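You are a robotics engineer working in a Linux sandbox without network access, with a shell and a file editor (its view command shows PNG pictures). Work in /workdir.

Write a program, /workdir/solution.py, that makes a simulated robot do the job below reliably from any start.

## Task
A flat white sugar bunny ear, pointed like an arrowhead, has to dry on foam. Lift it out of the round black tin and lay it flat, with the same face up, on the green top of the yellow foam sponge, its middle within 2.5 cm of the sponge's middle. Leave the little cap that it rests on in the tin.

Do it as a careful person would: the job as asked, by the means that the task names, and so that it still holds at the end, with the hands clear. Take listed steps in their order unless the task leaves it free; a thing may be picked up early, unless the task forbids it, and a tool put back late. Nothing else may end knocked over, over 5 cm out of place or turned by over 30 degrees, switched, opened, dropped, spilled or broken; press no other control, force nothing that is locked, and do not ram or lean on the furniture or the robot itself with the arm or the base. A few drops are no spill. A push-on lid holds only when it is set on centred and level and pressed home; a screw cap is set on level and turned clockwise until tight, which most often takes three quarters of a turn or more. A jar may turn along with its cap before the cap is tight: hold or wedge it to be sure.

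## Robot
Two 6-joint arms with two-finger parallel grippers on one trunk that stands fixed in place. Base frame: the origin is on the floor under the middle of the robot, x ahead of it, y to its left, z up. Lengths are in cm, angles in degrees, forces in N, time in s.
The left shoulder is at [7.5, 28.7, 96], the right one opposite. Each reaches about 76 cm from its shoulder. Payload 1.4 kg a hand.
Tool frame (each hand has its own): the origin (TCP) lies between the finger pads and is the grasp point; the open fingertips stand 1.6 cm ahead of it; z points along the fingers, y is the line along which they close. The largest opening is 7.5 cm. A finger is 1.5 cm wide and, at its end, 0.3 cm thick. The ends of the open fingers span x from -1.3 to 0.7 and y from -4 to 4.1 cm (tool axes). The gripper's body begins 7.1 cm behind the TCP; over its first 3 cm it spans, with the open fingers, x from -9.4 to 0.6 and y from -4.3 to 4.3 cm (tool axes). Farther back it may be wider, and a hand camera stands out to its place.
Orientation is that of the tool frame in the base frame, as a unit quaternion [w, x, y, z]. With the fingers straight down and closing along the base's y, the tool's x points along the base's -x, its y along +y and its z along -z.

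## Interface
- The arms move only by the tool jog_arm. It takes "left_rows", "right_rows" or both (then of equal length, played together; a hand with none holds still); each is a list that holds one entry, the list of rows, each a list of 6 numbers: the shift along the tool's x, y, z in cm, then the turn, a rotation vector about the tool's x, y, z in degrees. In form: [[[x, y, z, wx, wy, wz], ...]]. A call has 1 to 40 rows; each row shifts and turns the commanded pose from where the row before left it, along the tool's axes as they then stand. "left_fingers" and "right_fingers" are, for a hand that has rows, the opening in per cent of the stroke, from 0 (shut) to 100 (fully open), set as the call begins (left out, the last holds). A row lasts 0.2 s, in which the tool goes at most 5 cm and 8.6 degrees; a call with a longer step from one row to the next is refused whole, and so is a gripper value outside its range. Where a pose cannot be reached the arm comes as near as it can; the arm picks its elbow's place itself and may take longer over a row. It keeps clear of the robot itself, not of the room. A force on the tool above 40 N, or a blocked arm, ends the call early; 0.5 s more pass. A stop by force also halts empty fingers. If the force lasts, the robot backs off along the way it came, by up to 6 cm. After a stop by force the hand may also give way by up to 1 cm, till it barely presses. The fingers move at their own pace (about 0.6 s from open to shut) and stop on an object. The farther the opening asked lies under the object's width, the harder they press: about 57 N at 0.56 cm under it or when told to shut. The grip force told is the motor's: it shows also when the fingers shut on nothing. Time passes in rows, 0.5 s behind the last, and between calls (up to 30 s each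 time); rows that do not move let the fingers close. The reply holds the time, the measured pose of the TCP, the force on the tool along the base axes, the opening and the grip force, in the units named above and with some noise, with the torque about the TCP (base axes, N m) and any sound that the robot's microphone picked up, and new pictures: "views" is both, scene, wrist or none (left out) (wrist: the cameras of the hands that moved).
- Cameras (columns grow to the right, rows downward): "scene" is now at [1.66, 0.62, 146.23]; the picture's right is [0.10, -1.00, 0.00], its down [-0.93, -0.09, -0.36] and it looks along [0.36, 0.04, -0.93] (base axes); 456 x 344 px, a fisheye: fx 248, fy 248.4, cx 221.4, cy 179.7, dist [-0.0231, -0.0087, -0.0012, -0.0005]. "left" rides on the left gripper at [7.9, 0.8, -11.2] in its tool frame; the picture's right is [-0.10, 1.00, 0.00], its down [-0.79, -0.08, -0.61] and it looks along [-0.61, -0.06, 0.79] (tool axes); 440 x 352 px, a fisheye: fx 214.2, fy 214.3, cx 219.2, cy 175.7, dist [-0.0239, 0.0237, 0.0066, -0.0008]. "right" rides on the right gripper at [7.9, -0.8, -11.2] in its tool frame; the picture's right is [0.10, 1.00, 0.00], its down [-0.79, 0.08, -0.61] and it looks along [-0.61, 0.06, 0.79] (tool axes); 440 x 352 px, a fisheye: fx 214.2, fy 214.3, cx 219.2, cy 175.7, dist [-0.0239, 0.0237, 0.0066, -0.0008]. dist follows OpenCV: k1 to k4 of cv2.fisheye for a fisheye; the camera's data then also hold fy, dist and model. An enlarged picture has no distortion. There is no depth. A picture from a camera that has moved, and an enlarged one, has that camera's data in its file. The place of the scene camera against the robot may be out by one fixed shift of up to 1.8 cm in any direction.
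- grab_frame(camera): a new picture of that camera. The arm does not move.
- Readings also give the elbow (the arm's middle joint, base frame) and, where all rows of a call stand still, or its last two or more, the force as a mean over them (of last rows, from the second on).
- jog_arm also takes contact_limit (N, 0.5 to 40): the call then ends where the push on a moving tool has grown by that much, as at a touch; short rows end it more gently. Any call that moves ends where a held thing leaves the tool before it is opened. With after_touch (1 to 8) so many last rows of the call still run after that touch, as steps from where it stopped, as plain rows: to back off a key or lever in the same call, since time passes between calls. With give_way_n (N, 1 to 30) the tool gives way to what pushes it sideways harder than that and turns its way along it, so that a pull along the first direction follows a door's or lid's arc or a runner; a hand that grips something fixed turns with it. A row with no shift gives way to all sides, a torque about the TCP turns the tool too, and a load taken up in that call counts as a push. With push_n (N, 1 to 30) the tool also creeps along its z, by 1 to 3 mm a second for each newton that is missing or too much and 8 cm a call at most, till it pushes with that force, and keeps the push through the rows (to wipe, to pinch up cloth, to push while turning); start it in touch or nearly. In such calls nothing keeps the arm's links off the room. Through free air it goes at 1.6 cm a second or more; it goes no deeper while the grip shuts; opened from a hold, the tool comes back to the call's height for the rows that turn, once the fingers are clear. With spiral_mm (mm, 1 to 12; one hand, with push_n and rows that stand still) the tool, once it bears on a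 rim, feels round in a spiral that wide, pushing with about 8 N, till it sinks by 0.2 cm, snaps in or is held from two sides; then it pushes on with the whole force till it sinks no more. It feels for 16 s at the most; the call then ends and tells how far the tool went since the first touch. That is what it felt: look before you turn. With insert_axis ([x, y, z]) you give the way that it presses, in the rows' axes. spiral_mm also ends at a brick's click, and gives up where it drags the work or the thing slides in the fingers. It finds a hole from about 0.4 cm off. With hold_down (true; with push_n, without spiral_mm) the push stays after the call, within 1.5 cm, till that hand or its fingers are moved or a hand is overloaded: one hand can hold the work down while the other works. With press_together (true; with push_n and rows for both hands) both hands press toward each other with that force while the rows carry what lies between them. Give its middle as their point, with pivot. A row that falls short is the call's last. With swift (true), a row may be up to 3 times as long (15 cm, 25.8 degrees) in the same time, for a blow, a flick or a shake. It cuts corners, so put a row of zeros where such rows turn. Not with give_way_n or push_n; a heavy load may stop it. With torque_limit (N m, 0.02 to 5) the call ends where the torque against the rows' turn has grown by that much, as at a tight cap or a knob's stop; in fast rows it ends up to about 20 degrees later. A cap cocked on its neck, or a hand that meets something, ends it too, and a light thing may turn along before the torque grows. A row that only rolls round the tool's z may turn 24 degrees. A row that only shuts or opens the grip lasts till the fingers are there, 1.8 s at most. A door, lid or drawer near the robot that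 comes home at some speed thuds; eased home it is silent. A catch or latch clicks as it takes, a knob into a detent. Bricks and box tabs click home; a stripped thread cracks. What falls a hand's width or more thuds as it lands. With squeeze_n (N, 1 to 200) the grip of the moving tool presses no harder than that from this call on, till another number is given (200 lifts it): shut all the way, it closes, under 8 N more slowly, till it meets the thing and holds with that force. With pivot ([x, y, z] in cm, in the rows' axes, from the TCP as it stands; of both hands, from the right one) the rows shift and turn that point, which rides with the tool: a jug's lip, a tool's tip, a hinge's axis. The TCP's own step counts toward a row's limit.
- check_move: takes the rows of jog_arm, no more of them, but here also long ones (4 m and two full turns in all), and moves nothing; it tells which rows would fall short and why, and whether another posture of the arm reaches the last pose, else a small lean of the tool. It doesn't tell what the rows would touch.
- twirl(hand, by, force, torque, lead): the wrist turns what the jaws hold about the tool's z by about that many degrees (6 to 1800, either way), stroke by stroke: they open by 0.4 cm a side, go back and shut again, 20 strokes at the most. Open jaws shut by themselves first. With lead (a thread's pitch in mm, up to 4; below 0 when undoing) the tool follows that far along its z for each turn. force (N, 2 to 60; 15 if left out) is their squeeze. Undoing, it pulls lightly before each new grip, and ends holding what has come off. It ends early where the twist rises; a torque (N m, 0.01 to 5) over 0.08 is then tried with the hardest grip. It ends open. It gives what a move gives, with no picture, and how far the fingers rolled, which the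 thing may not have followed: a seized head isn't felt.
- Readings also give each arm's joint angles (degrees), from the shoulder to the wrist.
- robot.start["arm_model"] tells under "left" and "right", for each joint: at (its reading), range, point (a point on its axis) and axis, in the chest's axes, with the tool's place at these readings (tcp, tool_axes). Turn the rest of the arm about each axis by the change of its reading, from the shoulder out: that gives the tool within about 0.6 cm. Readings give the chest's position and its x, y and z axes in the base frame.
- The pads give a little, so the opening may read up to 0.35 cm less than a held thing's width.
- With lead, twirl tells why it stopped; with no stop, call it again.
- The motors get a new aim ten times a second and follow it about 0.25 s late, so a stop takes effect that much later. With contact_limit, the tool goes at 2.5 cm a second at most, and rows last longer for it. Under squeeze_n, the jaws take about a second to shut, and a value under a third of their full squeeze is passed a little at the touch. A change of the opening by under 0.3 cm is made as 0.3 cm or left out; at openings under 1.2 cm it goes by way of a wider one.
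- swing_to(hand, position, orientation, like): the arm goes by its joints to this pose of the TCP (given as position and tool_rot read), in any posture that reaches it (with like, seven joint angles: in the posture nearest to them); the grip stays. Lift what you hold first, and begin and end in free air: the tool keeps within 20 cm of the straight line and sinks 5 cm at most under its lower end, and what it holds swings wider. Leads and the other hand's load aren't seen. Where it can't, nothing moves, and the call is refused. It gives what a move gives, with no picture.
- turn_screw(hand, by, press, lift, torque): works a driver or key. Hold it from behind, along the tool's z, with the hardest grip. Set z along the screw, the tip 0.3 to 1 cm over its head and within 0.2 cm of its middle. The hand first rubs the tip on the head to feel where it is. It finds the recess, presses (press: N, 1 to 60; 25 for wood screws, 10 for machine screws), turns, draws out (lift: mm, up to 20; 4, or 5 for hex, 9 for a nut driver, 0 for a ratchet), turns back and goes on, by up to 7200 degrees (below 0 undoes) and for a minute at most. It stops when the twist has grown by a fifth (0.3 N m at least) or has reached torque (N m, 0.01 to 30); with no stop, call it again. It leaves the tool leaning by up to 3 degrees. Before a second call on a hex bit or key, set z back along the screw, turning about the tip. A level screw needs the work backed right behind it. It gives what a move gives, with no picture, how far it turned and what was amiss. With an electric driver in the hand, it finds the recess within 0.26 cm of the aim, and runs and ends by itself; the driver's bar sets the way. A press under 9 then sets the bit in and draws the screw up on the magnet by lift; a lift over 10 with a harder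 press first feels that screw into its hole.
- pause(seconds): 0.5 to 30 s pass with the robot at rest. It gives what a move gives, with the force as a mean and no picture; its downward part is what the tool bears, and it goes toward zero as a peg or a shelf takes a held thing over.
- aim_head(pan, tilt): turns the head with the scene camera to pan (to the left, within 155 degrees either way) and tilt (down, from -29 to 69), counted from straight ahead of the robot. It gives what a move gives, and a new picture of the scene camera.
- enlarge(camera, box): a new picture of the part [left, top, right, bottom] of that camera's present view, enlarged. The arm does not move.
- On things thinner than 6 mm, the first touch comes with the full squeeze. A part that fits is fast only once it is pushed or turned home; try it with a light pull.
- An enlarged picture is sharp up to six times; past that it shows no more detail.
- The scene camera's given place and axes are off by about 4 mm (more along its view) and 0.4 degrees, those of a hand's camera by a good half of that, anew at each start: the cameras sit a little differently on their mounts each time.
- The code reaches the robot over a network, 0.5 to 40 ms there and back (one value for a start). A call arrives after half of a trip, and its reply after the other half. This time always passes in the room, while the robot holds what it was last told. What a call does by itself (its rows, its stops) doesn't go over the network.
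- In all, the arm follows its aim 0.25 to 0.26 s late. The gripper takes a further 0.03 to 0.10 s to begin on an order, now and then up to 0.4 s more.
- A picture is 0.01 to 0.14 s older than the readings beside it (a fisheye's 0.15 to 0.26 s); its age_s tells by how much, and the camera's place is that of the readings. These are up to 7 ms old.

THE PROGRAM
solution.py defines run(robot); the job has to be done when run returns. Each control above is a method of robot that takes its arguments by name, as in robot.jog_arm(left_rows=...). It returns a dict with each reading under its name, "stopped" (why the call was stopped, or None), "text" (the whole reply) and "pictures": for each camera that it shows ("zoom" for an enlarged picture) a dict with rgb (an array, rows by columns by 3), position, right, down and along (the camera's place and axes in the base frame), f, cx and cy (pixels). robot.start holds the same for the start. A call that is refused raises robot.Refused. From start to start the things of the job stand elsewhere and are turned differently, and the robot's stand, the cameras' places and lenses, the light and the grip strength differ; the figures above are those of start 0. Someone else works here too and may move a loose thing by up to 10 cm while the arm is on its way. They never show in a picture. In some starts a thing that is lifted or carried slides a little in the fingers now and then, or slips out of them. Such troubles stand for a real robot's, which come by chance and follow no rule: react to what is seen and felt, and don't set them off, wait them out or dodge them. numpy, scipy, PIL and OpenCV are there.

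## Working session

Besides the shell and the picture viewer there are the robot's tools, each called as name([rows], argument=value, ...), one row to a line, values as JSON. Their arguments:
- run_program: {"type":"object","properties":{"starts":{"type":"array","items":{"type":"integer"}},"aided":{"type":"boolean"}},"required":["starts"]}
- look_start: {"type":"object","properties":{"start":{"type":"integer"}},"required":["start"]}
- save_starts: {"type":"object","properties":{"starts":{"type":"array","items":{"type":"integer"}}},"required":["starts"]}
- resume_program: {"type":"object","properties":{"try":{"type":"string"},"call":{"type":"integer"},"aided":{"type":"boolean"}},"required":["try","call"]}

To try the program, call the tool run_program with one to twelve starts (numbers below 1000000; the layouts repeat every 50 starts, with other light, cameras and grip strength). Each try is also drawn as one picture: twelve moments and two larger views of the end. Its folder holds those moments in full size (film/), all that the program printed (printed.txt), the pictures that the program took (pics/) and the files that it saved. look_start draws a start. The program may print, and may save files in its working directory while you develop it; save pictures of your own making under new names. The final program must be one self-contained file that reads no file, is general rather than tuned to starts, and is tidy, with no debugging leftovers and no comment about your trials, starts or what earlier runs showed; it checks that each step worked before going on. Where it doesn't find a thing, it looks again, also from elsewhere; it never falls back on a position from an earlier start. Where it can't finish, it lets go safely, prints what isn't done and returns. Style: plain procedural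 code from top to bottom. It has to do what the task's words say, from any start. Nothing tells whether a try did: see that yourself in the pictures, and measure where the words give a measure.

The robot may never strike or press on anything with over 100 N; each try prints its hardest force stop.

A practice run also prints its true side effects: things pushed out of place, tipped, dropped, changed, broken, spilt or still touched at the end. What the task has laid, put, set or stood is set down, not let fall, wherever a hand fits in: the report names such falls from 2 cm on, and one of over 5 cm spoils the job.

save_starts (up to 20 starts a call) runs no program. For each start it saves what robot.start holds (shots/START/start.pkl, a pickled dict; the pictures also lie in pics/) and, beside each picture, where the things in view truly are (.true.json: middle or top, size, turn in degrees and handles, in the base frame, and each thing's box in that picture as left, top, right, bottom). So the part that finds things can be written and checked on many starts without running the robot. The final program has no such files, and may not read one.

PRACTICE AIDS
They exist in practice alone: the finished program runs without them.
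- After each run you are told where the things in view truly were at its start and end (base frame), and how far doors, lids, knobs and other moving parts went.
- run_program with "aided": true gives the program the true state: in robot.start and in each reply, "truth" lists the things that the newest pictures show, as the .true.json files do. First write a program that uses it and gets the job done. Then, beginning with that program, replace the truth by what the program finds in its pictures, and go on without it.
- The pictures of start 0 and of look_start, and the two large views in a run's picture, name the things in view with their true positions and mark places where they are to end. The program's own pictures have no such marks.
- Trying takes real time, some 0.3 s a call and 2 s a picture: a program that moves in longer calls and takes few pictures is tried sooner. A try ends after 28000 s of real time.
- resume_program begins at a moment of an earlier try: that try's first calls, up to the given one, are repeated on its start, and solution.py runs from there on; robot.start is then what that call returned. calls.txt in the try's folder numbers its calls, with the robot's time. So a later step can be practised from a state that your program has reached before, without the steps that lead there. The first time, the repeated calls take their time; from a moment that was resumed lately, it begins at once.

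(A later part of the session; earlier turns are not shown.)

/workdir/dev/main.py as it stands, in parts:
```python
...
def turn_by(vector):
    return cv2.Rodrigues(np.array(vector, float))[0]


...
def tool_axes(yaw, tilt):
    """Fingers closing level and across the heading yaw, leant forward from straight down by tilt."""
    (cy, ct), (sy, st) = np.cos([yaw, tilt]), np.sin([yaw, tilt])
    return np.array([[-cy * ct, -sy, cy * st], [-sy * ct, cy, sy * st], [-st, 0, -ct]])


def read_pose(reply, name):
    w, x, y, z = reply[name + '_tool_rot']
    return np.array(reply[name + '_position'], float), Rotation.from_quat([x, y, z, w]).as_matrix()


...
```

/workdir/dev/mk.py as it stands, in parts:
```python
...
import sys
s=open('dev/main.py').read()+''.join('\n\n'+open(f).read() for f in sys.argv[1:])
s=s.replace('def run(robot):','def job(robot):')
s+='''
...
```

run_program(starts=[7,26,5,8,23,1,12,17], aided=true)

```text
start 7: the program ran to its end; ended at 152 s after 116 calls; force stops 0; side effects: none; picture: runs/025_start7/film.png
truly, at the start (base frame, cm): sugar bunny ear middle [51.0, -12.9, 77.7], turned 0.0 degrees; sponge middle [59.5, 20.4, 77.6]; cake tin middle [51.0, -12.9, 79.7], turned -90.0 degrees; lid middle [51.0, -12.9, 76.9], turned -90.0 degrees
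truly, at the end (base frame, cm): sugar bunny ear middle [58.9, 20.1, 79.4], turned 133.0 degrees; sponge middle [59.5, 20.4, 77.6]
truly, parts that move: golden syrup bottle flip lid turns from 0 (shut) to 150 (open) degrees: -0 at the start, -0 to -0 on the way, -0 at the end
The fingers did not close on the ear alone.
The fingers did not close on the ear alone.
Done: the ear lies on the sponge, 0.4 cm from its middle.

start 26: the program ran to its end; ended at 62 s after 49 calls; force stops 0; side effects: cake tin was pushed out of place; picture: runs/025_start26/film.png
truly, at the start (base frame, cm): sugar bunny ear middle [56.0, -8.8, 77.7], turned 0.0 degrees; sponge middle [60.7, 9.9, 77.6]; cake tin middle [56.0, -8.8, 79.7], turned -90.0 degrees
truly, at the end (base frame, cm): sugar bunny ear middle [60.6, 10.2, 79.4], turned -46.0 degrees; sponge middle [60.6, 9.8, 77.6]
truly, parts that move: golden syrup bottle flip lid turns from 0 (shut) to 150 (open) degrees: -0 at the start, -0 to -0 on the way, -0 at the end
Done: the ear lies on the sponge, 0.5 cm from its middle.

start 5: the program ran to its end; ended at 63 s after 50 calls; force stops 0; side effects: none; picture: runs/025_start5/film.png
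truly, at the start (base frame, cm): sugar bunny ear middle [55.5, -12.0, 77.7], turned 0.0 degrees; sponge middle [50.3, 22.9, 77.6]; cake tin middle [55.5, -12.0, 79.7], turned -90.0 degrees
truly, at the end (base frame, cm): sugar bunny ear middle [50.0, 23.0, 79.4], turned -40.0 degrees; sponge middle [50.2, 22.7, 77.6]
truly, parts that move: golden syrup bottle flip lid turns from 0 (shut) to 150 (open) degrees: -0 at the start, -0 to -0 on the way, -0 at the end
Done: the ear lies on the sponge, 0.3 cm from its middle.

start 8: the program ran to its end; ended at 63 s after 50 calls; force stops 0; side effects: none; picture: runs/025_start8/film.png
truly, at the start (base frame, cm): sugar bunny ear middle [51.0, -2.5, 77.7], turned 0.0 degrees; sponge middle [53.5, 23.0, 77.6]; cake tin middle [51.0, -2.5, 79.7], turned -90.0 degrees
truly, at the end (base frame, cm): sugar bunny ear middle [53.4, 23.0, 79.4], turned 74.0 degrees; sponge middle [53.5, 23.0, 77.6]
truly, parts that move: golden syrup bottle flip lid turns from 0 (shut) to 150 (open) degrees: -0 at the start, -0 to -0 on the way, -0 at the end
Done: the ear lies on the sponge, 0.1 cm from its middle.

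start 23: the program ran to its end; ended at 62 s after 48 calls; force stops 0; side effects: none; picture: runs/025_start23/film.png
truly, at the start (base frame, cm): sugar bunny ear middle [51.0, -4.1, 77.7], turned 0.0 degrees; sponge middle [58.4, 12.4, 77.6]; cake tin middle [51.0, -4.1, 79.7], turned -90.0 degrees; lid middle [51.0, -4.1, 76.9], turned -90.0 degrees; tub lid middle [71.5, 19.4, 76.4], turned -90.0 degrees
truly, at the end (base frame, cm): sugar bunny ear middle [58.4, 12.3, 79.4], turned 79.0 degrees; sponge middle [58.4, 12.4, 77.6]
truly, parts that move: golden syrup bottle flip lid turns from 0 (shut) to 150 (open) degrees: -0 at the start, -0 to -0 on the way, -0 at the end
Done: the ear lies on the sponge, 0.3 cm from its middle.

start 1: the program ran to its end; ended at 67 s after 49 calls; force stops 0; side effects: none; picture: runs/025_start1/film.png
truly, at the start (base frame, cm): sugar bunny ear middle [46.0, -14.2, 77.7], turned 0.0 degrees; sponge middle [47.8, 19.2, 77.6]; cake tin middle [46.0, -14.2, 79.7], turned -90.0 degrees; lid middle [46.0, -14.2, 76.9], turned -90.0 degrees; tub lid middle [66.5, 9.3, 76.4], turned -90.0 degrees; ramekin middle [62.5, -11.7, 78.3], turned -90.0 degrees
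truly, at the end (base frame, cm): sugar bunny ear middle [47.9, 19.0, 79.4], turned -31.0 degrees; sponge middle [47.7, 19.1, 77.6]; cake tin middle [46.0, -14.2, 79.7], turned -90.0 degrees
truly, parts that move: golden syrup bottle flip lid turns from 0 (shut) to 150 (open) degrees: -0 at the start, -0 to -0 on the way, -0 at the end
Done: the ear lies on the sponge, 0.4 cm from its middle.

start 12: the program ran to its end; ended at 65 s after 48 calls; force stops 0; side effects: none; picture: runs/025_start12/film.png
truly, at the start (base frame, cm): sugar bunny ear middle [50.4, -12.0, 77.7], turned 0.0 degrees; sponge middle [51.9, 22.1, 77.6]; cake tin middle [50.4, -12.0, 79.7], turned -90.0 degrees; lid middle [50.4, -12.0, 76.9], turned -90.0 degrees
truly, at the end (base frame, cm): sugar bunny ear middle [51.6, 21.8, 79.4], turned -39.0 degrees; sponge middle [51.6, 21.8, 77.6]
truly, parts that move: golden syrup bottle flip lid turns from 0 (shut) to 150 (open) degrees: -0 at the start, -0 to -0 on the way, -0 at the end
Done: the ear lies on the sponge, 0.2 cm from its middle.

start 17: the program ran to its end; ended at 67 s after 50 calls; force stops 0; side effects: none; picture: runs/025_start17/film.png
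truly, at the start (base frame, cm): sugar bunny ear middle [45.2, -7.0, 77.7], turned 0.0 degrees; sponge middle [50.4, 27.9, 77.6]; cake tin middle [45.2, -7.0, 79.7], turned -90.0 degrees; lid middle [45.2, -7.0, 76.9], turned -90.0 degrees; tub lid middle [65.7, 16.5, 76.4], turned -90.0 degrees; ramekin middle [61.7, -4.5, 78.3], turned -90.0 degrees
truly, at the end (base frame, cm): sugar bunny ear middle [50.1, 27.8, 79.4], turned 89.0 degrees; sponge middle [50.3, 27.9, 77.6]
truly, parts that move: golden syrup bottle flip lid turns from 0 (shut) to 150 (open) degrees: -0 at the start, -0 to -0 on the way, -0 at the end
Done: the ear lies on the sponge, 0.2 cm from its middle.
```

```bash
cd /workdir && cat runs/025_start7/log.txt; echo ------; cat runs/025_start26/log.txt
```

```text
      tin score 0.51 0.2
      cap area 1.5 r 1.35 [ 50.97 -13.28  77.5 ]
      ear scores [1.   1.   0.42 0.99 0.99 0.  ]
   scene tin [ 51.2  -14.12  83.5 ] sponge [59.79 19.26 79.2   2.32] ear [ 51.47 -14.07  77.5    6.3    0.     0.  ] None
      located left 194 [ 1.75 -0.66 -0.49] [ 2.41  3.27 -0.76] tip [27.91 43.88 99.44]
      located right 95 [-0.32 -1.58  0.4 ] [-1.59 -0.13 -0.6 ] tip [ 27.02 -47.32 100.37]
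   plan [59.79 19.26 79.2   2.32] [11.58 16.92]
      tips left 0 68 [ 0.96 -0.07  1.53]
      located left 57 [ 2.12 -0.53 -0.79] [ 0.75  3.82 -1.2 ] tip [ 49.1  -10.7   88.89]
   approach 89.0 [ 51.54 -14.05  77.54   6.28   0.    -0.  ] 1.0
      pink 0.36
   grasp left 11.9 [278.   37.5]
   approach 88.0 [ 51.49 -14.09  77.48   6.28   0.     0.  ] 1.0
      pink 0.36
   approach 83.5 [ 51.45 -14.13  77.5    6.28   0.    -0.  ] 1.0
      pink 0.37
   approach 80.5 [ 51.48 -14.14  77.55   6.28   0.    -0.  ] 1.0
      pink 0.37
      see None 0 w 4.71 tip-ear [ 0.3  -0.11  1.05]
      see None 0 w 4.71 tip-ear [-0.03  0.19  0.41]
      see None 0 w 4.71 tip-ear [-0.18  0.29 -0.87]
      see None 0 w 0.0 tip-ear [-0.01 -0.06  0.12]
The fingers did not close on the ear alone.
      tin score 0.49 0.21
      cap area 8.5 r 1.78 [ 51.46 -13.95  77.5 ]
      ear scores [0.67 0.64 0.36 0.61 0.6  0.  ]
   scene tin [ 51.32 -14.12  83.5 ] sponge [59.83 19.34 79.2   2.33] ear None None
      tin score 0.49 0.16
      cap area 8.6 r 1.79 [ 51.51 -13.9   77.5 ]
      ear scores [0.54 0.57 0.47 0.64 0.93 0.33]
   scene tin [ 51.32 -14.    83.5 ] sponge [59.85 19.41 79.2   2.33] ear [ 52.78 -16.2   76.4    6.39   0.     0.  ] None
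      located left 204 [ 1.67 -0.66 -0.49] [ 2.48  3.24 -1.08] tip [ 27.21  45.36 100.17]
      located right 104 [-0.18 -1.6   0.47] [-1.63 -0.34 -0.59] tip [ 27.28 -46.11 100.01]
   plan [59.85 19.41 79.2   2.33] [51.31 23.6 ]
      tips right 0 68 [0.45 0.06 1.72]
      located right 91 [ 0.48 -1.01  0.23] [-0.42 -0.73 -0.57] tip [ 49.5  -17.26  89.17]
   approach 89.0 [ 52.42 -16.11  76.98   6.44  -0.     0.47] 0.89
      pink 0.38
   grasp right 17.9 [270.   17.5]
   approach 88.0 [ 52.84 -16.3   76.37   6.43  -0.     0.47] 0.94
      pink 0.38
   approach 82.4 [ 52.77 -16.12  76.67   6.46   0.     0.46] 0.82
      pink 0.32
   approach 79.4 [ 52.75 -16.1   76.46   6.47   0.     0.45] 0.74
      pink 0.24
      see [ 53.04 -17.44  74.73   6.53   0.     0.  ] 0.18 w 4.79 tip-ear [0.11 0.22 1.61]
      see None 0 w 4.79 tip-ear [-0.08  0.23  0.38]
      see None 0 w 4.79 tip-ear [-0.15  0.21 -0.17]
      see None 0 w 0.0 tip-ear [-0.22  0.22 -0.26]
The fingers did not close on the ear alone.
      tin score 0.49 0.2
      cap area 8.5 r 1.77 [ 51.48 -14.05  77.5 ]
      ear scores [1.   1.   0.43 0.94 0.9  0.22]
   scene tin [ 51.32 -14.12  83.5 ] sponge [59.95 19.27 79.2   2.33] ear [ 52.16 -16.75  76.4    6.44   0.     0.  ] None
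      located left 218 [ 1.71 -0.59 -0.49] [ 2.62  3.29 -0.95] tip [27.07 45.95 99.84]
      located right 102 [ 0.02 -1.46  0.61] [-1.18 -0.1  -0.58] tip [ 26.19 -46.13 101.04]
   plan [59.95 19.27 79.2   2.33] [33.48 21.64]
      located right 103 [ 0.46 -1.13  0.21] [-0.52 -0.59 -0.4 ] tip [ 49.84 -17.3   89.11]
   approach 89.0 [ 52.3  -16.78  76.43   6.41   0.     0.  ] 1.0
      pink 0.34
   grasp right 19.29 [270.   17.5]
   approach 88.0 [ 52.16 -16.85  76.45   6.41   0.     0.01] 1.0
      pink 0.37
   approach 82.4 [ 52.22 -16.69  76.34   6.41   0.     0.  ] 1.0
      pink 0.39
   approach 79.4 [ 52.1  -16.73  76.45   6.41   0.     0.  ] 1.0
      pink 0.4
      see [ 52.13 -16.79  76.35   6.4   -0.    -0.01] 0.92 w 4.71 tip-ear [0.06 0.19 1.41]
      see [ 52.11 -16.73  76.4    6.4   -0.    -0.  ] 0.88 w 4.71 tip-ear [0.06 0.17 0.41]
      see [ 52.14 -16.64  76.4    6.41   0.    -0.  ] 0.88 w 4.67 tip-ear [0.07 0.17 0.12]
      see [ 52.17 -16.67  76.39   6.4   -0.    -0.  ] 0.88 w 4.67 tip-ear [0.07 0.17 0.12]
      see [ 52.08 -16.55  76.36   6.41   0.    -0.  ] 0.88 w 4.71 tip-ear [0.07 0.17 0.11]
      see [ 52.43 -16.61  76.36   6.4    0.     0.  ] 0.9 w 3.38 tip-ear [-0.03  0.31  0.11]
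   lifted 3.38
   risen 3.38 [ 50.76 -16.79  86.2 ]
   lay 14.66 [59.36 18.73 79.2 ] [42.4 59. ]
      located right 171 [ 0.78 -1.56 -0.31] [-0.15  0.63 -1.55] tip [57.89 15.92 86.94]
      sponge [59.72 18.81 79.2   2.33] w 3.38
   lay 14.2 [59.36 18.73 79.2 ] [42.4 59. ]
      located right 149 [ 0.84 -1.64 -0.41] [-0.19  0.69 -1.65] tip [58.57 17.6  82.76]
      sponge None w 3.38
      down [0.23 0.14 1.14] 3.38
      down [0.03 0.15 0.31] 3.38
      tin score 0.52 0.2
      cap area 8.4 r 1.76 [ 51.44 -13.94  77.5 ]
      ear scores [0.31 1.   1.   0.56 0.99 1.  ]
   scene tin [ 51.32 -14.12  83.5 ] sponge [59.84 19.33 79.2   2.33] ear [59.51 19.2  79.2   2.33  0.    0.  ] None
      located left 214 [ 1.69 -0.65 -0.51] [ 2.58  3.3  -0.83] tip [26.99 45.96 99.82]
      located right 92 [ 0.1  -1.56  0.47] [-1.46  0.03 -0.7 ] tip [ 26.57 -45.32 100.95]
Done: the ear lies on the sponge, 0.4 cm from its middle.
------
      tin score 0.54 0.2
      cap area 0.7 r 0.97 [55.24 -8.17 77.5 ]
      ear scores [1.   1.   0.   1.   1.   0.29]
   scene tin [55.88 -8.96 83.5 ] sponge [60.53  9.55 79.2   1.89] ear [56.1  -8.94 77.5   6.29  0.    0.  ] None
      located left 78 [-0.16  0.01  0.14] [-0.77 -1.76 -0.26] tip [ 26.82  46.44 100.03]
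      located right 95 [-1.6  -0.41  0.33] [-1.45 -5.9  -0.47] tip [ 27.43 -47.38 100.42]
   plan [60.53  9.55 79.2   1.89] [17.52 12.16]
      tips right 0 68 [ 0.58 -0.02  1.53]
      located right 46 [-1.52 -0.15  0.99] [-0.75 -6.84 -1.44] tip [ 52.7  -10.68  90.35]
   approach 89.0 [57.13 -8.57 78.54  6.31  0.    0.  ] 1.0
      pink 0.37
   grasp right 14.98 [66.  32.5]
   approach 88.0 [56.3  -9.04 77.46  6.29  0.    0.  ] 1.0
      pink 0.36
   approach 83.5 [55.93 -8.91 77.38  6.29  0.01  0.01] 1.0
      pink 0.37
   approach 80.5 [56.12 -8.82 77.43  6.28  0.01  0.01] 1.0
      pink 0.36
      see [56.27 -8.75 77.43  6.26  0.03  0.02] 1.0 w 4.59 tip-ear [-0.27 -0.44  0.94]
      see [56.22 -8.74 77.49  6.28  0.02  0.02] 0.88 w 4.59 tip-ear [ 0.01 -0.27  0.51]
      see [58.67 -2.3  74.25  6.03  0.   -0.21] 0.64 w 4.59 tip-ear [-2.27 -6.54  3.49]
      see None 0 w 4.59 tip-ear [-0.27 -0.19 -1.06]
      see None 0 w 3.16 tip-ear [-0.27 -0.2  -1.05]
   lifted 3.16
   risen 3.16 [53.64 -9.76 86.11]
   lay 5.47 [60.53  9.55 79.2 ] [20.94 56.  ]
      located right 169 [-1.98 -0.33  0.3 ] [-0.59 -5.08  1.38] tip [58.8   8.22 87.3 ]
      sponge [59.86  9.37 79.2   1.94] w 3.16
   lay 4.85 [60.53  9.55 79.2 ] [20.94 53.  ]
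      located right 175 [-2.16 -0.51  0.32] [-0.51 -4.97  1.36] tip [59.6   8.83 82.36]
      sponge None w 3.16
      down [-0.25 -0.07 -0.65] 3.16
      tin score 0.51 0.19
      cap area 7.5 r 1.69 [ 54.14 -15.2   77.5 ]
      ear scores [0.   1.   1.   0.57 1.   1.  ]
   scene tin [ 54.68 -15.32  83.5 ] sponge [60.45  9.44 79.2   1.89] ear [60.68  9.87 79.2   5.47  0.    0.  ] None
      located left 82 [-0.2   0.09  0.16] [-0.8  -1.8  -0.37] tip [26.75 46.17 99.96]
      located right 112 [-1.58 -0.53  0.23] [-1.55 -5.91 -0.35] tip [ 27.84 -45.77  99.9 ]
Done: the ear lies on the sponge, 0.5 cm from its middle.
```

View /workdir/runs/025_start26/film.png

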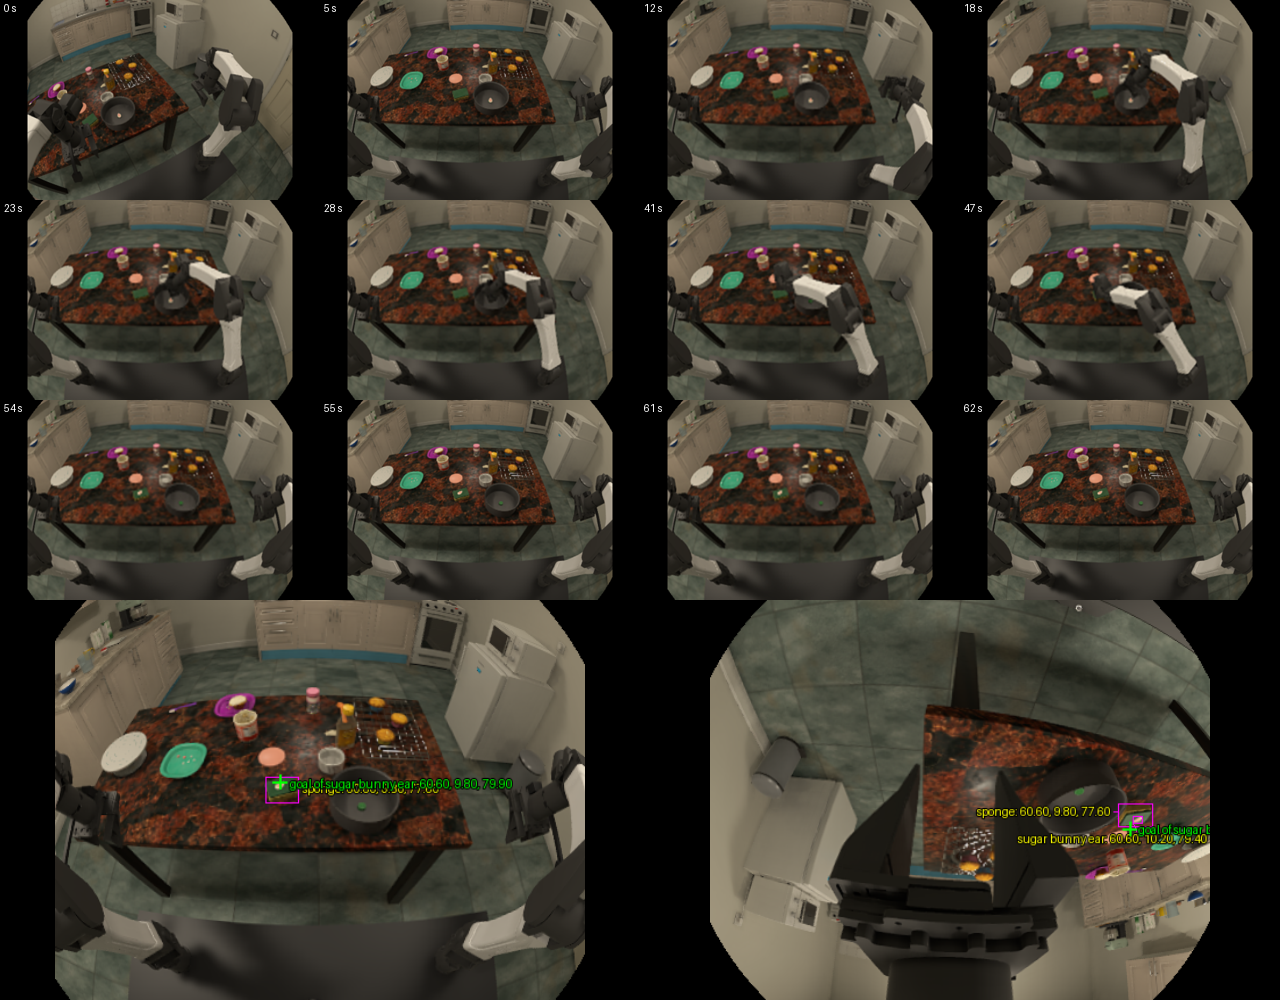

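```bash
cd /workdir && ls runs/025_start26/film runs/025_start26/pics | head -60; cat runs/025_start26/calls.txt | cut -c1-200; cat dev/mont.py
```

```text
runs/025_start26/film:
00_0s.png
01_5s.png
02_12s.png
03_18s.png
04_23s.png
05_28s.png
06_41s.png
07_47s.png
08_54s.png
09_55s.png
10_61s.png
11_62s.png

runs/025_start26/pics:
000_left.json
000_left.png
000_right.json
000_right.png
000_scene.json
000_scene.png
003_scene.json
003_scene.png
004_zoom.json
004_zoom.png
005_zoom.json
005_zoom.png
006_zoom.json
006_zoom.png
007_left.json
007_left.png
008_right.json
008_right.png
012_zoom.json
012_zoom.png
013_zoom.json
013_zoom.png
016_right.json
016_right.png
017_zoom.json
017_zoom.png
020_zoom.json
020_zoom.png
023_zoom.json
023_zoom.png
025_zoom.json
025_zoom.png
027_zoom.json
027_zoom.png
029_zoom.json
029_zoom.png
032_zoom.json
032_zoom.png
034_zoom.json
034_zoom.png
037_zoom.json
037_zoom.png
042_right.json
042_right.png
044_right.json
1 2.8 s jog_arm
2 4.1 s jog_arm
3 5.5 s aim_head
4 5.5 s enlarge
5 5.5 s enlarge
6 5.6 s enlarge
7 8.6 s grab_frame
8 9.4 s grab_frame
9 12.2 s jog_arm
10 13.7 s jog_arm
11 13.8 s enlarge
12 13.8 s enlarge
13 17.7 s jog_arm
14 17.7 s grab_frame
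15 18.2 s enlarge
16 19.8 s jog_arm
17 21.5 s jog_arm
18 21.6 s enlarge
19 23.0 s jog_arm
20 23.0 s enlarge
21 24.5 s jog_arm
22 24.5 s enlarge
23 26.7 s jog_arm
24 26.8 s enlarge
25 28.0 s jog_arm
26 28.1 s enlarge
27 29.5 s jog_arm
28 29.6 s enlarge
29 31.0 s jog_arm
30 31.1 s enlarge
31 33.6 s jog_arm
32 33.7 s enlarge
33 35.6 s jog_arm
34 37.6 s jog_arm
35 40.8 s jog_arm
36 40.8 s grab_frame
37 42.8 s jog_arm
38 42.8 s grab_frame
39 45.4 s jog_arm
40 47.1 s jog_arm
41 48.2 s jog_arm
42 50.2 s jog_arm
43 54.3 s jog_arm
44 55.4 s aim_head
45 55.4 s enlarge
46 55.4 s enlarge
47 55.5 s enlarge
48 61.0 s grab_frame
49 61.7 s grab_frame
import sys, cv2, numpy as np
out=sys.argv[1]; cols=int(sys.argv[2]); sc=float(sys.argv[3]); fs=sys.argv[4:]
ims=[cv2.imread(f) for f in fs]
H=max(i.shape[0] for i in ims); W=max(i.shape[1] for i in ims)
T=[]
for f,i in zip(fs,ims):
    t=np.zeros((H,W,3),np.uint8); t[:i.shape[0],:i.shape[1]]=i
    t=cv2.resize(t,None,fx=sc,fy=sc,interpolation=cv2.INTER_CUBIC if sc>1 else cv2.INTER_AREA)
    p=f.split('/')
    cv2.putText(t,(p[1] if len(p)>2 else '')+' '+p[-1][:-4],(3,14),0,0.45,(0,255,255),1)
    T.append(t)
while len(T)%cols: T.append(T[0]*0)
cv2.imwrite(out,np.vstack([np.hstack(T[i:i+cols]) for i in range(0,len(T),cols)]))
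```

```bash
cd /workdir && python - <<'E'
import cv2,numpy as np
fs=['03_18s','04_23s','05_28s','06_41s','07_47s','08_54s']
T=[]
for f in fs:
    i=cv2.imread(f'runs/025_start26/film/{f}.png'); h,w=i.shape[:2]
    c=i[int(h*.22):int(h*.68),int(w*.35):int(w*.8)]
    c=cv2.resize(c,(480,370),interpolation=cv2.INTER_CUBIC)
    c=np.clip(c.astype(float)*1.6,0,255).astype(np.uint8)
    cv2.putText(c,f,(3,14),0,.5,(0,255,255),1);T.append(c)
cv2.imwrite('dev/v.png',np.vstack([np.hstack(T[:3]),np.hstack(T[3:])]))
E
python dev/mont.py dev/v2.png 3 1.0 runs/025_start26/pics/016_right.png runs/025_start26/pics/042_right.png runs/025_start26/pics/044_right.png
```

```text
(no output)
```

View /workdir/dev/v.png

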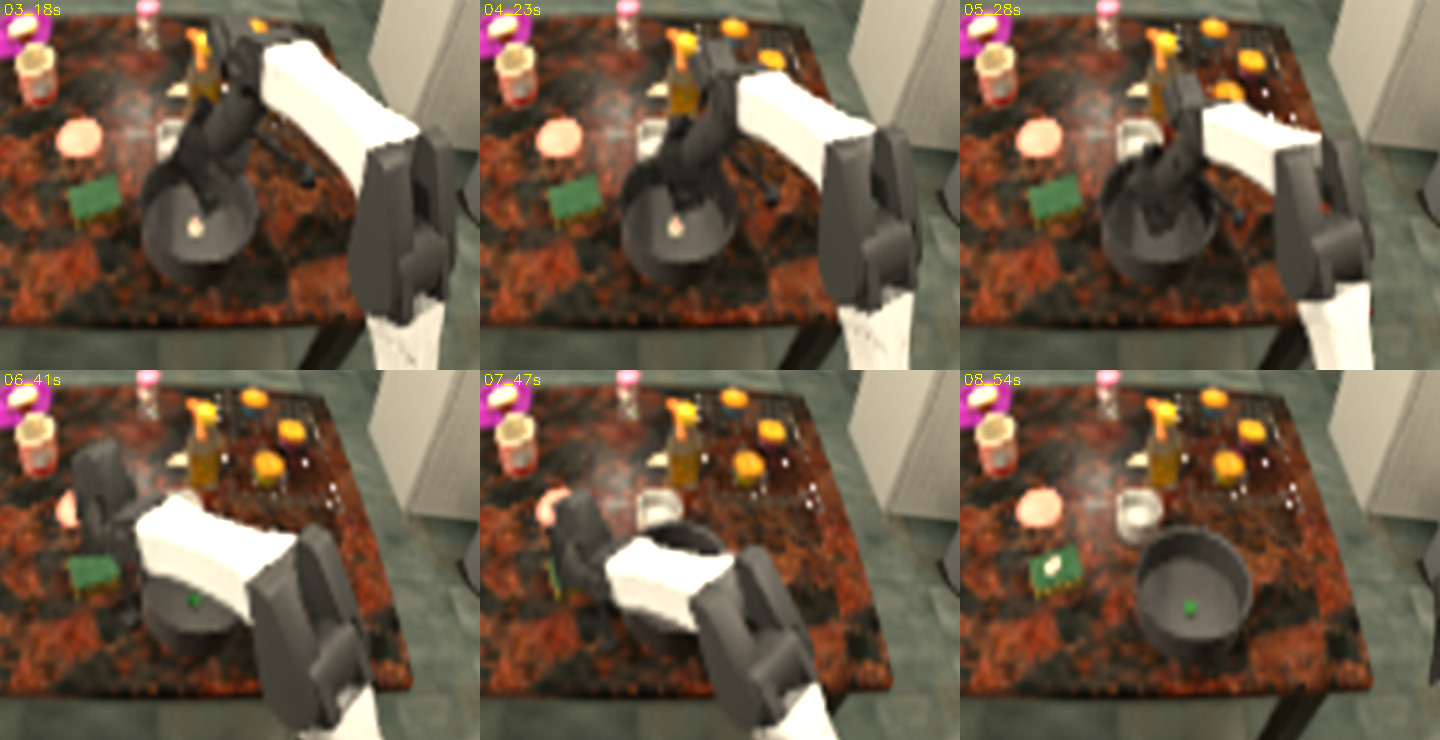

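View /workdir/dev/v2.png

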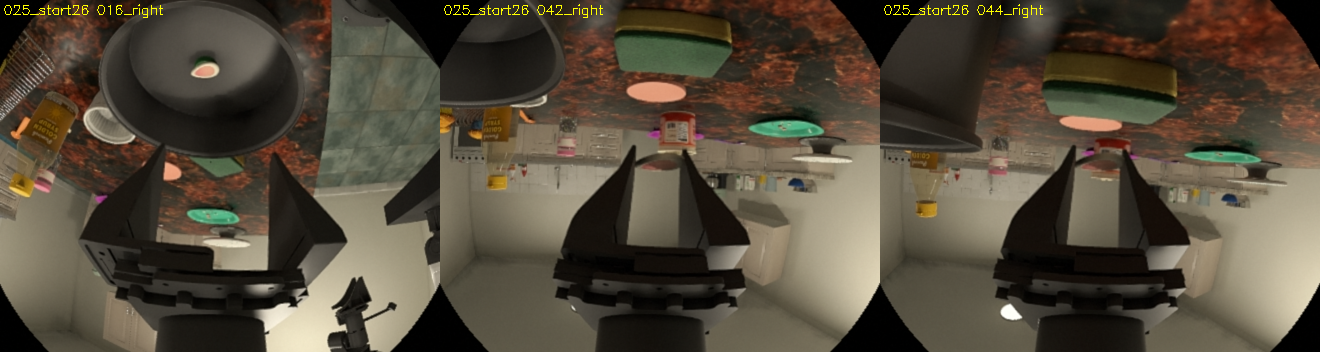

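```bash
cd /workdir && ls -la runs/025_start26/ | head -20; cat runs/025_start26/pics/044_right.json; echo; cat runs/025_start26/pics/042_right.json; grep -n "lay \|down \[" runs/02[0-9]_start*/log.txt | awk -F: '{print $1": "$3}' | tail -70
```

```text
total 3152
drwxr-xr-x   4 agent agent    4096 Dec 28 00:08 .
drwxr-xr-x 115 agent agent    4096 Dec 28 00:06 ..
-rw-r--r--   1 agent agent     888 Jan  1  1970 calls.txt
drwxr-xr-x   2 agent agent    4096 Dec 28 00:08 film
-rw-r--r--   1 agent agent 1278193 Jan  1  1970 film.png
-rw-r--r--   1 agent agent    2191 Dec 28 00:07 log.txt
drwxr-xr-x   2 agent agent    4096 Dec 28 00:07 pics
-rw-r--r--   1 agent agent      58 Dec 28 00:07 printed.txt
-rw-r--r--   1 agent agent 1864855 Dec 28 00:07 shots.pkl
-rw-r--r--   1 agent agent   46893 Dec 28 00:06 solution.py
{"position": [47.53, 2.71, 84.18], "right": [-0.4059, 0.9074, -0.1094], "down": [0.0231, 0.1299, 0.9912], "along": [0.9136, 0.3998, -0.0737], "f": 214.2, "cx": 219.2, "cy": 175.7, "fy": 214.3, "dist": [-0.0239, 0.0237, 0.0066, -0.0008], "model": "fisheye", "age_s": 0.21}
{"position": [46.35, 2.2, 88.65], "right": [-0.3765, 0.9231, -0.0786], "down": [0.011, 0.0892, 0.9959], "along": [0.9263, 0.3741, -0.0437], "f": 214.2, "cx": 219.2, "cy": 175.7, "fy": 214.3, "dist": [-0.0239, 0.0237, 0.0066, -0.0008], "model": "fisheye", "age_s": 0.192}runs/021_start2/log.txt:       down [ 0.12 -0.02  0.96] 3.41
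runs/021_start2/log.txt:       down [0.08 0.02 0.1 ] 3.41
runs/022_start1/log.txt:    lay 0.3 [48.95 20.2  79.2 ] [-12.87  11.  ]
runs/022_start1/log.txt:    lay 0.3 [48.95 20.2  79.2 ] [-12.87  11.  ]
runs/022_start1/log.txt:       down [ 0.   -0.08  0.54] 3.4
runs/022_start1/log.txt:       down [ 0.2  -0.07  0.03] 3.4
runs/022_start10/log.txt:    lay 0.56 [47.09 11.58 79.2 ] [-24.15  11.  ]
runs/022_start10/log.txt:    lay 0.56 [47.09 11.58 79.2 ] [-24.15  11.  ]
runs/022_start10/log.txt:       down [-0.35  0.02  0.56] 3.39
runs/022_start10/log.txt:       down [-0.23 -0.04 -0.06] 3.39
runs/022_start2/log.txt:    lay 1.04 [39.44 20.07 79.2 ] [41.27 44.  ]
runs/022_start2/log.txt:    lay 1.04 [39.44 20.07 79.2 ] [41.27 44.  ]
runs/022_start2/log.txt:       down [0.09 0.16 0.88] 2.0
runs/022_start2/log.txt:       down [0.11 0.13 0.12] 2.0
runs/022_start3/log.txt:    lay 0.8 [52.5   1.61 79.2 ] [-31.41  26.  ]
runs/022_start3/log.txt:    lay 0.79 [52.5   1.61 79.2 ] [-31.41  26.  ]
runs/022_start3/log.txt:       down [-0.05  0.19  0.44] 2.06
runs/022_start3/log.txt:       down [-0.09  0.11 -0.15] 2.06
runs/022_start5/log.txt:    lay 0.37 [50.95 23.24 79.2 ] [-8.58 41.  ]
runs/022_start5/log.txt:    lay 0.37 [50.95 23.24 79.2 ] [-8.58 41.  ]
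runs/022_start5/log.txt:       down [-0.    0.13  0.64] 2.04
runs/022_start5/log.txt:       down [ 0.08  0.08 -0.05] 2.04
runs/022_start6/log.txt:    lay 0.78 [57.26 14.07 79.2 ] [-17.27  23.  ]
runs/022_start6/log.txt:    lay 0.73 [57.26 14.07 79.2 ] [-17.27  23.  ]
runs/022_start6/log.txt:       down [-0.29  0.28  0.22] 2.05
runs/022_start6/log.txt:       down [ 0.4  -0.    0.29] 2.05
runs/022_start6/log.txt:       down [ 0.2  -0.01  0.05] 2.05
runs/022_start8/log.txt:    lay 7.09 [54.48 23.56 79.2 ] [47.86 56.  ]
runs/022_start8/log.txt:    lay 6.83 [54.48 23.56 79.2 ] [47.86 56.  ]
runs/022_start8/log.txt:    lay 4.79 [53.44 21.22 79.2 ] [47.2 50. ]
runs/022_start8/log.txt:    lay 6.69 [54.5  23.29 79.2 ] [47.7 56. ]
runs/022_start8/log.txt:    lay 6.68 [54.5  23.29 79.2 ] [47.7 56. ]
runs/022_start8/log.txt:       down [0.22 0.3  1.64] 3.37
runs/022_start8/log.txt:       down [0.1  0.1  0.19] 3.37
runs/022_start9/log.txt:    lay 0.27 [45.42 29.61 79.2 ] [-0.56 14.  ]
runs/022_start9/log.txt:    lay 0.27 [45.42 29.61 79.2 ] [-0.56 14.  ]
runs/022_start9/log.txt:       down [ 0.08 -0.03  0.91] 2.06
runs/022_start9/log.txt:       down [-0.02  0.02 -0.06] 2.06
runs/025_start1/log.txt:    lay 2.87 [48.98 20.19 79.2 ] [49.41 44.  ]
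runs/025_start1/log.txt:    lay 2.98 [48.98 20.19 79.2 ] [49.41 44.  ]
runs/025_start1/log.txt:       down [-0.05 -0.17  0.84] 3.35
runs/025_start1/log.txt:       down [0.23 0.2  0.78] 3.35
runs/025_start1/log.txt:       down [0.17 0.09 0.29] 3.35
runs/025_start12/log.txt:    lay 4.76 [50.57 22.34 79.2 ] [49.58 50.  ]
runs/025_start12/log.txt:    lay 4.39 [50.57 22.34 79.2 ] [49.58 50.  ]
runs/025_start12/log.txt:       down [0.33 0.18 1.26] 3.39
runs/025_start12/log.txt:       down [ 0.02 -0.04  0.34] 3.39
runs/025_start17/log.txt:    lay 0.16 [50.11 28.5  79.2 ] [-1.97 23.  ]
runs/025_start17/log.txt:    lay 0.16 [50.11 28.5  79.2 ] [-1.97 23.  ]
runs/025_start17/log.txt:       down [ 0.13 -0.08  1.02] 3.4
runs/025_start17/log.txt:       down [ 0.   -0.01  0.2 ] 3.4
runs/025_start23/log.txt:    lay 0.62 [58.21 11.39 79.2 ] [-19.65  26.  ]
runs/025_start23/log.txt:    lay 0.65 [58.21 11.39 79.2 ] [-19.65  26.  ]
runs/025_start23/log.txt:       down [ 0.21 -0.06  1.08] 3.42
runs/025_start23/log.txt:       down [ 0.19 -0.01  0.48] 3.42
runs/025_start26/log.txt:    lay 5.47 [60.53  9.55 79.2 ] [20.94 56.  ]
runs/025_start26/log.txt:    lay 4.85 [60.53  9.55 79.2 ] [20.94 53.  ]
runs/025_start26/log.txt:       down [-0.25 -0.07 -0.65] 3.16
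runs/025_start5/log.txt:    lay 6.31 [50.95 23.2  79.2 ] [49.8 56. ]
runs/025_start5/log.txt:    lay 5.67 [50.95 23.2  79.2 ] [49.8 53. ]
runs/025_start5/log.txt:       down [0.3  0.3  1.51] 3.41
runs/025_start5/log.txt:       down [-0.07  0.15  0.15] 3.41
runs/025_start7/log.txt:    lay 14.66 [59.36 18.73 79.2 ] [42.4 59. ]
runs/025_start7/log.txt:    lay 14.2 [59.36 18.73 79.2 ] [42.4 59. ]
runs/025_start7/log.txt:       down [0.23 0.14 1.14] 3.38
runs/025_start7/log.txt:       down [0.03 0.15 0.31] 3.38
runs/025_start8/log.txt:    lay 0.21 [54.47 23.55 79.2 ] [-7.56 23.  ]
runs/025_start8/log.txt:    lay 0.21 [54.47 23.55 79.2 ] [-7.56 23.  ]
runs/025_start8/log.txt:       down [0.15 0.09 1.24] 3.37
runs/025_start8/log.txt:       down [0.06 0.06 0.44] 3.37
```

```bash
cd /workdir && cat > solution.py <<'E'
import numpy as np
def run(robot):
    s=robot.start
    print({k:s[k] for k in s if k.startswith('right_')})
    p=robot.enlarge(camera='scene', box=[180,90,340,230])
    robot.grab_frame(camera='right')
E
```

```text
(no output)
```

resume_program(try="runs/025_start26", call=42, aided=true)

```text
start 26: the program ran to its end; ended at 50 s after 2 calls; force stops 0; side effects: none; picture: runs/026_start26/film.png
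truly, at the start (base frame, cm): sugar bunny ear middle [56.0, -8.8, 77.7], turned 0.0 degrees; sponge middle [60.7, 9.9, 77.6]; cake tin middle [56.0, -8.8, 79.7], turned -90.0 degrees
truly, at the end (base frame, cm): sugar bunny ear middle [60.6, 10.2, 79.4], turned -46.0 degrees; sponge middle [60.6, 9.8, 77.6]; cake tin middle [56.0, -8.8, 79.7], turned -90.0 degrees; lid middle [55.7, -8.7, 76.9], turned -91.0 degrees; ramekin middle [72.5, -6.3, 78.3], turned -90.0 degrees; tub lid middle [76.5, 14.7, 76.4], turned -90.0 degrees; golden syrup bottle middle [83.0, -11.8, 84.3], turned -70.0 degrees; golden syrup bottle flip lid middle [83.0, -11.8, 93.1], turned to -0.0 degrees (shut 0.0, open 150.0); frosting tub middle [89.4, 25.4, 80.6], turned -90.0 degrees; plain cupcake in a yellow case middle [84.1, -26.9, 80.2]
truly, parts that move: golden syrup bottle flip lid turns from 0 (shut) to 150 (open) degrees: -0 at the start, -0 to -0 on the way, -0 at the end
{'right_position': [59.38, 7.74, 89.73], 'right_tool_rot': [0.424, -0.168, 0.887, 0.068], 'right_contact_force': [-12.0, -9.3, -1.9], 'right_mean force': [-6.76, -5.71, -1.56], 'right_torque': [0.06, -0.07, 0.02], 'right_gripper_width': 4.76, 'right_grip_force': 0.0, 'right_joint angles': [38.2, 60.0, 0.0, 45.4, 25.2, 104.1, 10.1], 'right_elbow': [25.5, -14.6, 109.2]}
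```

resume_program(try="runs/025_start26", call=40, aided=true)

```text
start 26: the program ran to its end; ended at 47 s after 2 calls; force stops 0; side effects: table sponge is still touched; picture: runs/027_start26/film.png
truly, at the start (base frame, cm): sugar bunny ear middle [56.0, -8.8, 77.7], turned 0.0 degrees; sponge middle [60.7, 9.9, 77.6]; cake tin middle [56.0, -8.8, 79.7], turned -90.0 degrees
truly, at the end (base frame, cm): sugar bunny ear middle [60.6, 10.3, 79.4], turned -46.0 degrees; sponge middle [60.7, 9.9, 77.6]; cake tin middle [56.0, -8.8, 79.7], turned -90.0 degrees; tub lid middle [76.5, 14.7, 76.4], turned -90.0 degrees; ramekin middle [72.5, -6.3, 78.3], turned -90.0 degrees; golden syrup bottle middle [83.0, -11.8, 84.3], turned -70.0 degrees; golden syrup bottle flip lid middle [83.0, -11.8, 93.1], turned to -0.0 degrees (shut 0.0, open 150.0); frosting tub middle [89.4, 25.4, 80.6], turned -90.0 degrees; plastic plate middle [75.5, 49.0, 77.0], turned -94.0 degrees; plain cupcake in a yellow case middle [84.1, -26.9, 80.2]
truly, parts that move: golden syrup bottle flip lid turns from 0 (shut) to 150 (open) degrees: -0 at the start, -0 to -0 on the way, -0 at the end
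{'right_position': [61.45, 9.22, 79.38], 'right_tool_rot': [0.409, -0.171, 0.894, 0.059], 'right_contact_force': [7.2, 6.6, -2.8], 'right_mean force': [8.05, 6.82, -1.98], 'right_torque': [0.01, 0.01, -0.04], 'right_gripper_width': 4.76, 'right_grip_force': 0.0, 'right_joint angles': [38.1, 82.1, 0.0, 23.9, 26.8, 104.2, 10.2], 'right_elbow': [28.2, -12.6, 99.6]}
```

```bash
cd /workdir && python - <<'E'
s=open('dev/main.py').read().replace('def run(robot):','def job(robot):')
s+='''
def run(robot):
    st = robot.start
    pos, axes = read_pose(st, 'right')
    hand = {'name':'right','aim':(pos,axes),'read':(pos,axes)}
    goal, gaxes = np.array([28.0,-44.3,101.0]), tool_axes(0, np.radians(15)) @ turn_by(np.radians([1.4,5.5,0.4]))
    turn = Rotation.from_matrix(axes.T @ gaxes).as_rotvec()
    for u in (0.125,0.25,0.375,0.5,0.625):
        p, a = pos + (goal-pos)*u, axes @ turn_by(turn*u)
        start, now = hand['aim']
        t = Rotation.from_matrix(now.T @ a).as_rotvec(); rows=[]
        for _ in range(2):
            rows.append(np.r_[now.T @ (p - start) / 2, np.degrees(t) / 2].tolist()); now = now @ turn_by(t/2)
        hand['aim']=p,a
        r = robot.jog_arm(right_rows=[rows], views='both')
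        print(p, r['right_position'], r['right_joint angles'], r['right_elbow'], r['right_contact_force'], r['stopped'], [ (t['name'], t.get('middle')) for t in r.get('truth',[]) if 'tin' in t['name']])
'''
open('solution.py','w').write(s)
E
```

```text
(no output)
```

resume_program(try="runs/025_start26", call=42, aided=true)

```text
start 26: the program ran to its end; ended at 55 s after 5 calls; force stops 0; side effects: none; picture: runs/028_start26/film.png
truly, at the start (base frame, cm): sugar bunny ear middle [56.0, -8.8, 77.7], turned 0.0 degrees; sponge middle [60.7, 9.9, 77.6]; cake tin middle [56.0, -8.8, 79.7], turned -90.0 degrees
truly, at the end (base frame, cm): sugar bunny ear middle [60.6, 10.2, 79.4], turned -46.0 degrees; sponge middle [60.6, 9.8, 77.6]; cake tin middle [55.3, -13.2, 79.7], turned -72.0 degrees; lid middle [54.9, -13.1, 76.9], turned -74.0 degrees; ramekin middle [72.5, -6.3, 78.3], turned -90.0 degrees
truly, parts that move: golden syrup bottle flip lid turns from 0 (shut) to 150 (open) degrees: -0 at the start, -0 to -0 on the way, -0 at the end
[55.46  1.24 91.14] [55.47, 2.92, 90.44] [36.0, 44.4, 0.0, 70.0, 19.8, 101.5, 11.6] [22.61, -17.99, 114.9] [6.0, 7.3, 0.4] None [('cake tin', None)]
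[51.54 -5.27 92.55] [51.29, -5.25, 90.73] [30.8, 32.0, 0.0, 85.5, 25.2, 99.9, 11.9] [19.69, -21.81, 118.39] [2.1, 0.8, -1.5] None [('cake tin', None)]
[ 47.61 -11.78  93.96] [47.54, -11.67, 92.55] [25.6, 20.9, 0.0, 95.8, 30.5, 97.8, 10.8] [16.29, -25.11, 120.68] [4.8, 2.4, 0.7] None [('cake tin', None)]
[ 43.69 -18.28  95.37] [43.68, -18.12, 94.59] [18.7, 11.0, 0.0, 102.2, 38.5, 94.7, 7.4] [12.7, -27.72, 121.89] [-4.4, -0.1, -2.4] None [('cake tin', None)]
[ 39.77 -24.78  96.77] [39.93, -24.66, 96.35] [9.5, 3.9, 0.0, 104.8, 48.2, 91.7, 2.1] [9.8, -29.4, 122.3] [4.4, 1.8, -0.1] None [('cake tin', None)]
```

```bash
cd /workdir && ls runs/028_start26/pics && python - <<'E'
import cv2,numpy as np,glob
T=[];W=[]
for f in sorted(glob.glob('runs/028_start26/pics/*scene.png'))[-5:]:
    i=cv2.imread(f); h,w=i.shape[:2]
    c=i[int(h*.22):int(h*.68),int(w*.38):int(w*.78)]
    c=cv2.resize(c,(400,340),interpolation=cv2.INTER_CUBIC)
    c=np.clip(c.astype(float)*1.6,0,255).astype(np.uint8)
    cv2.putText(c,f[-13:],(3,14),0,.5,(0,255,255),1);T.append(c)
for f in sorted(glob.glob('runs/028_start26/pics/*right.png'))[-5:]:
    W.append(cv2.resize(cv2.imread(f),(400,340)))
cv2.imwrite('dev/v.png',np.vstack([np.hstack(T[:4]),np.hstack(W[:4])]))
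E
```

```text
053_right.json
053_right.png
053_scene.json
053_scene.png
054_right.json
054_right.png
054_scene.json
054_scene.png
055_right.json
055_right.png
055_scene.json
055_scene.png
056_right.json
056_right.png
056_scene.json
056_scene.png
057_right.json
057_right.png
057_scene.json
057_scene.png
```

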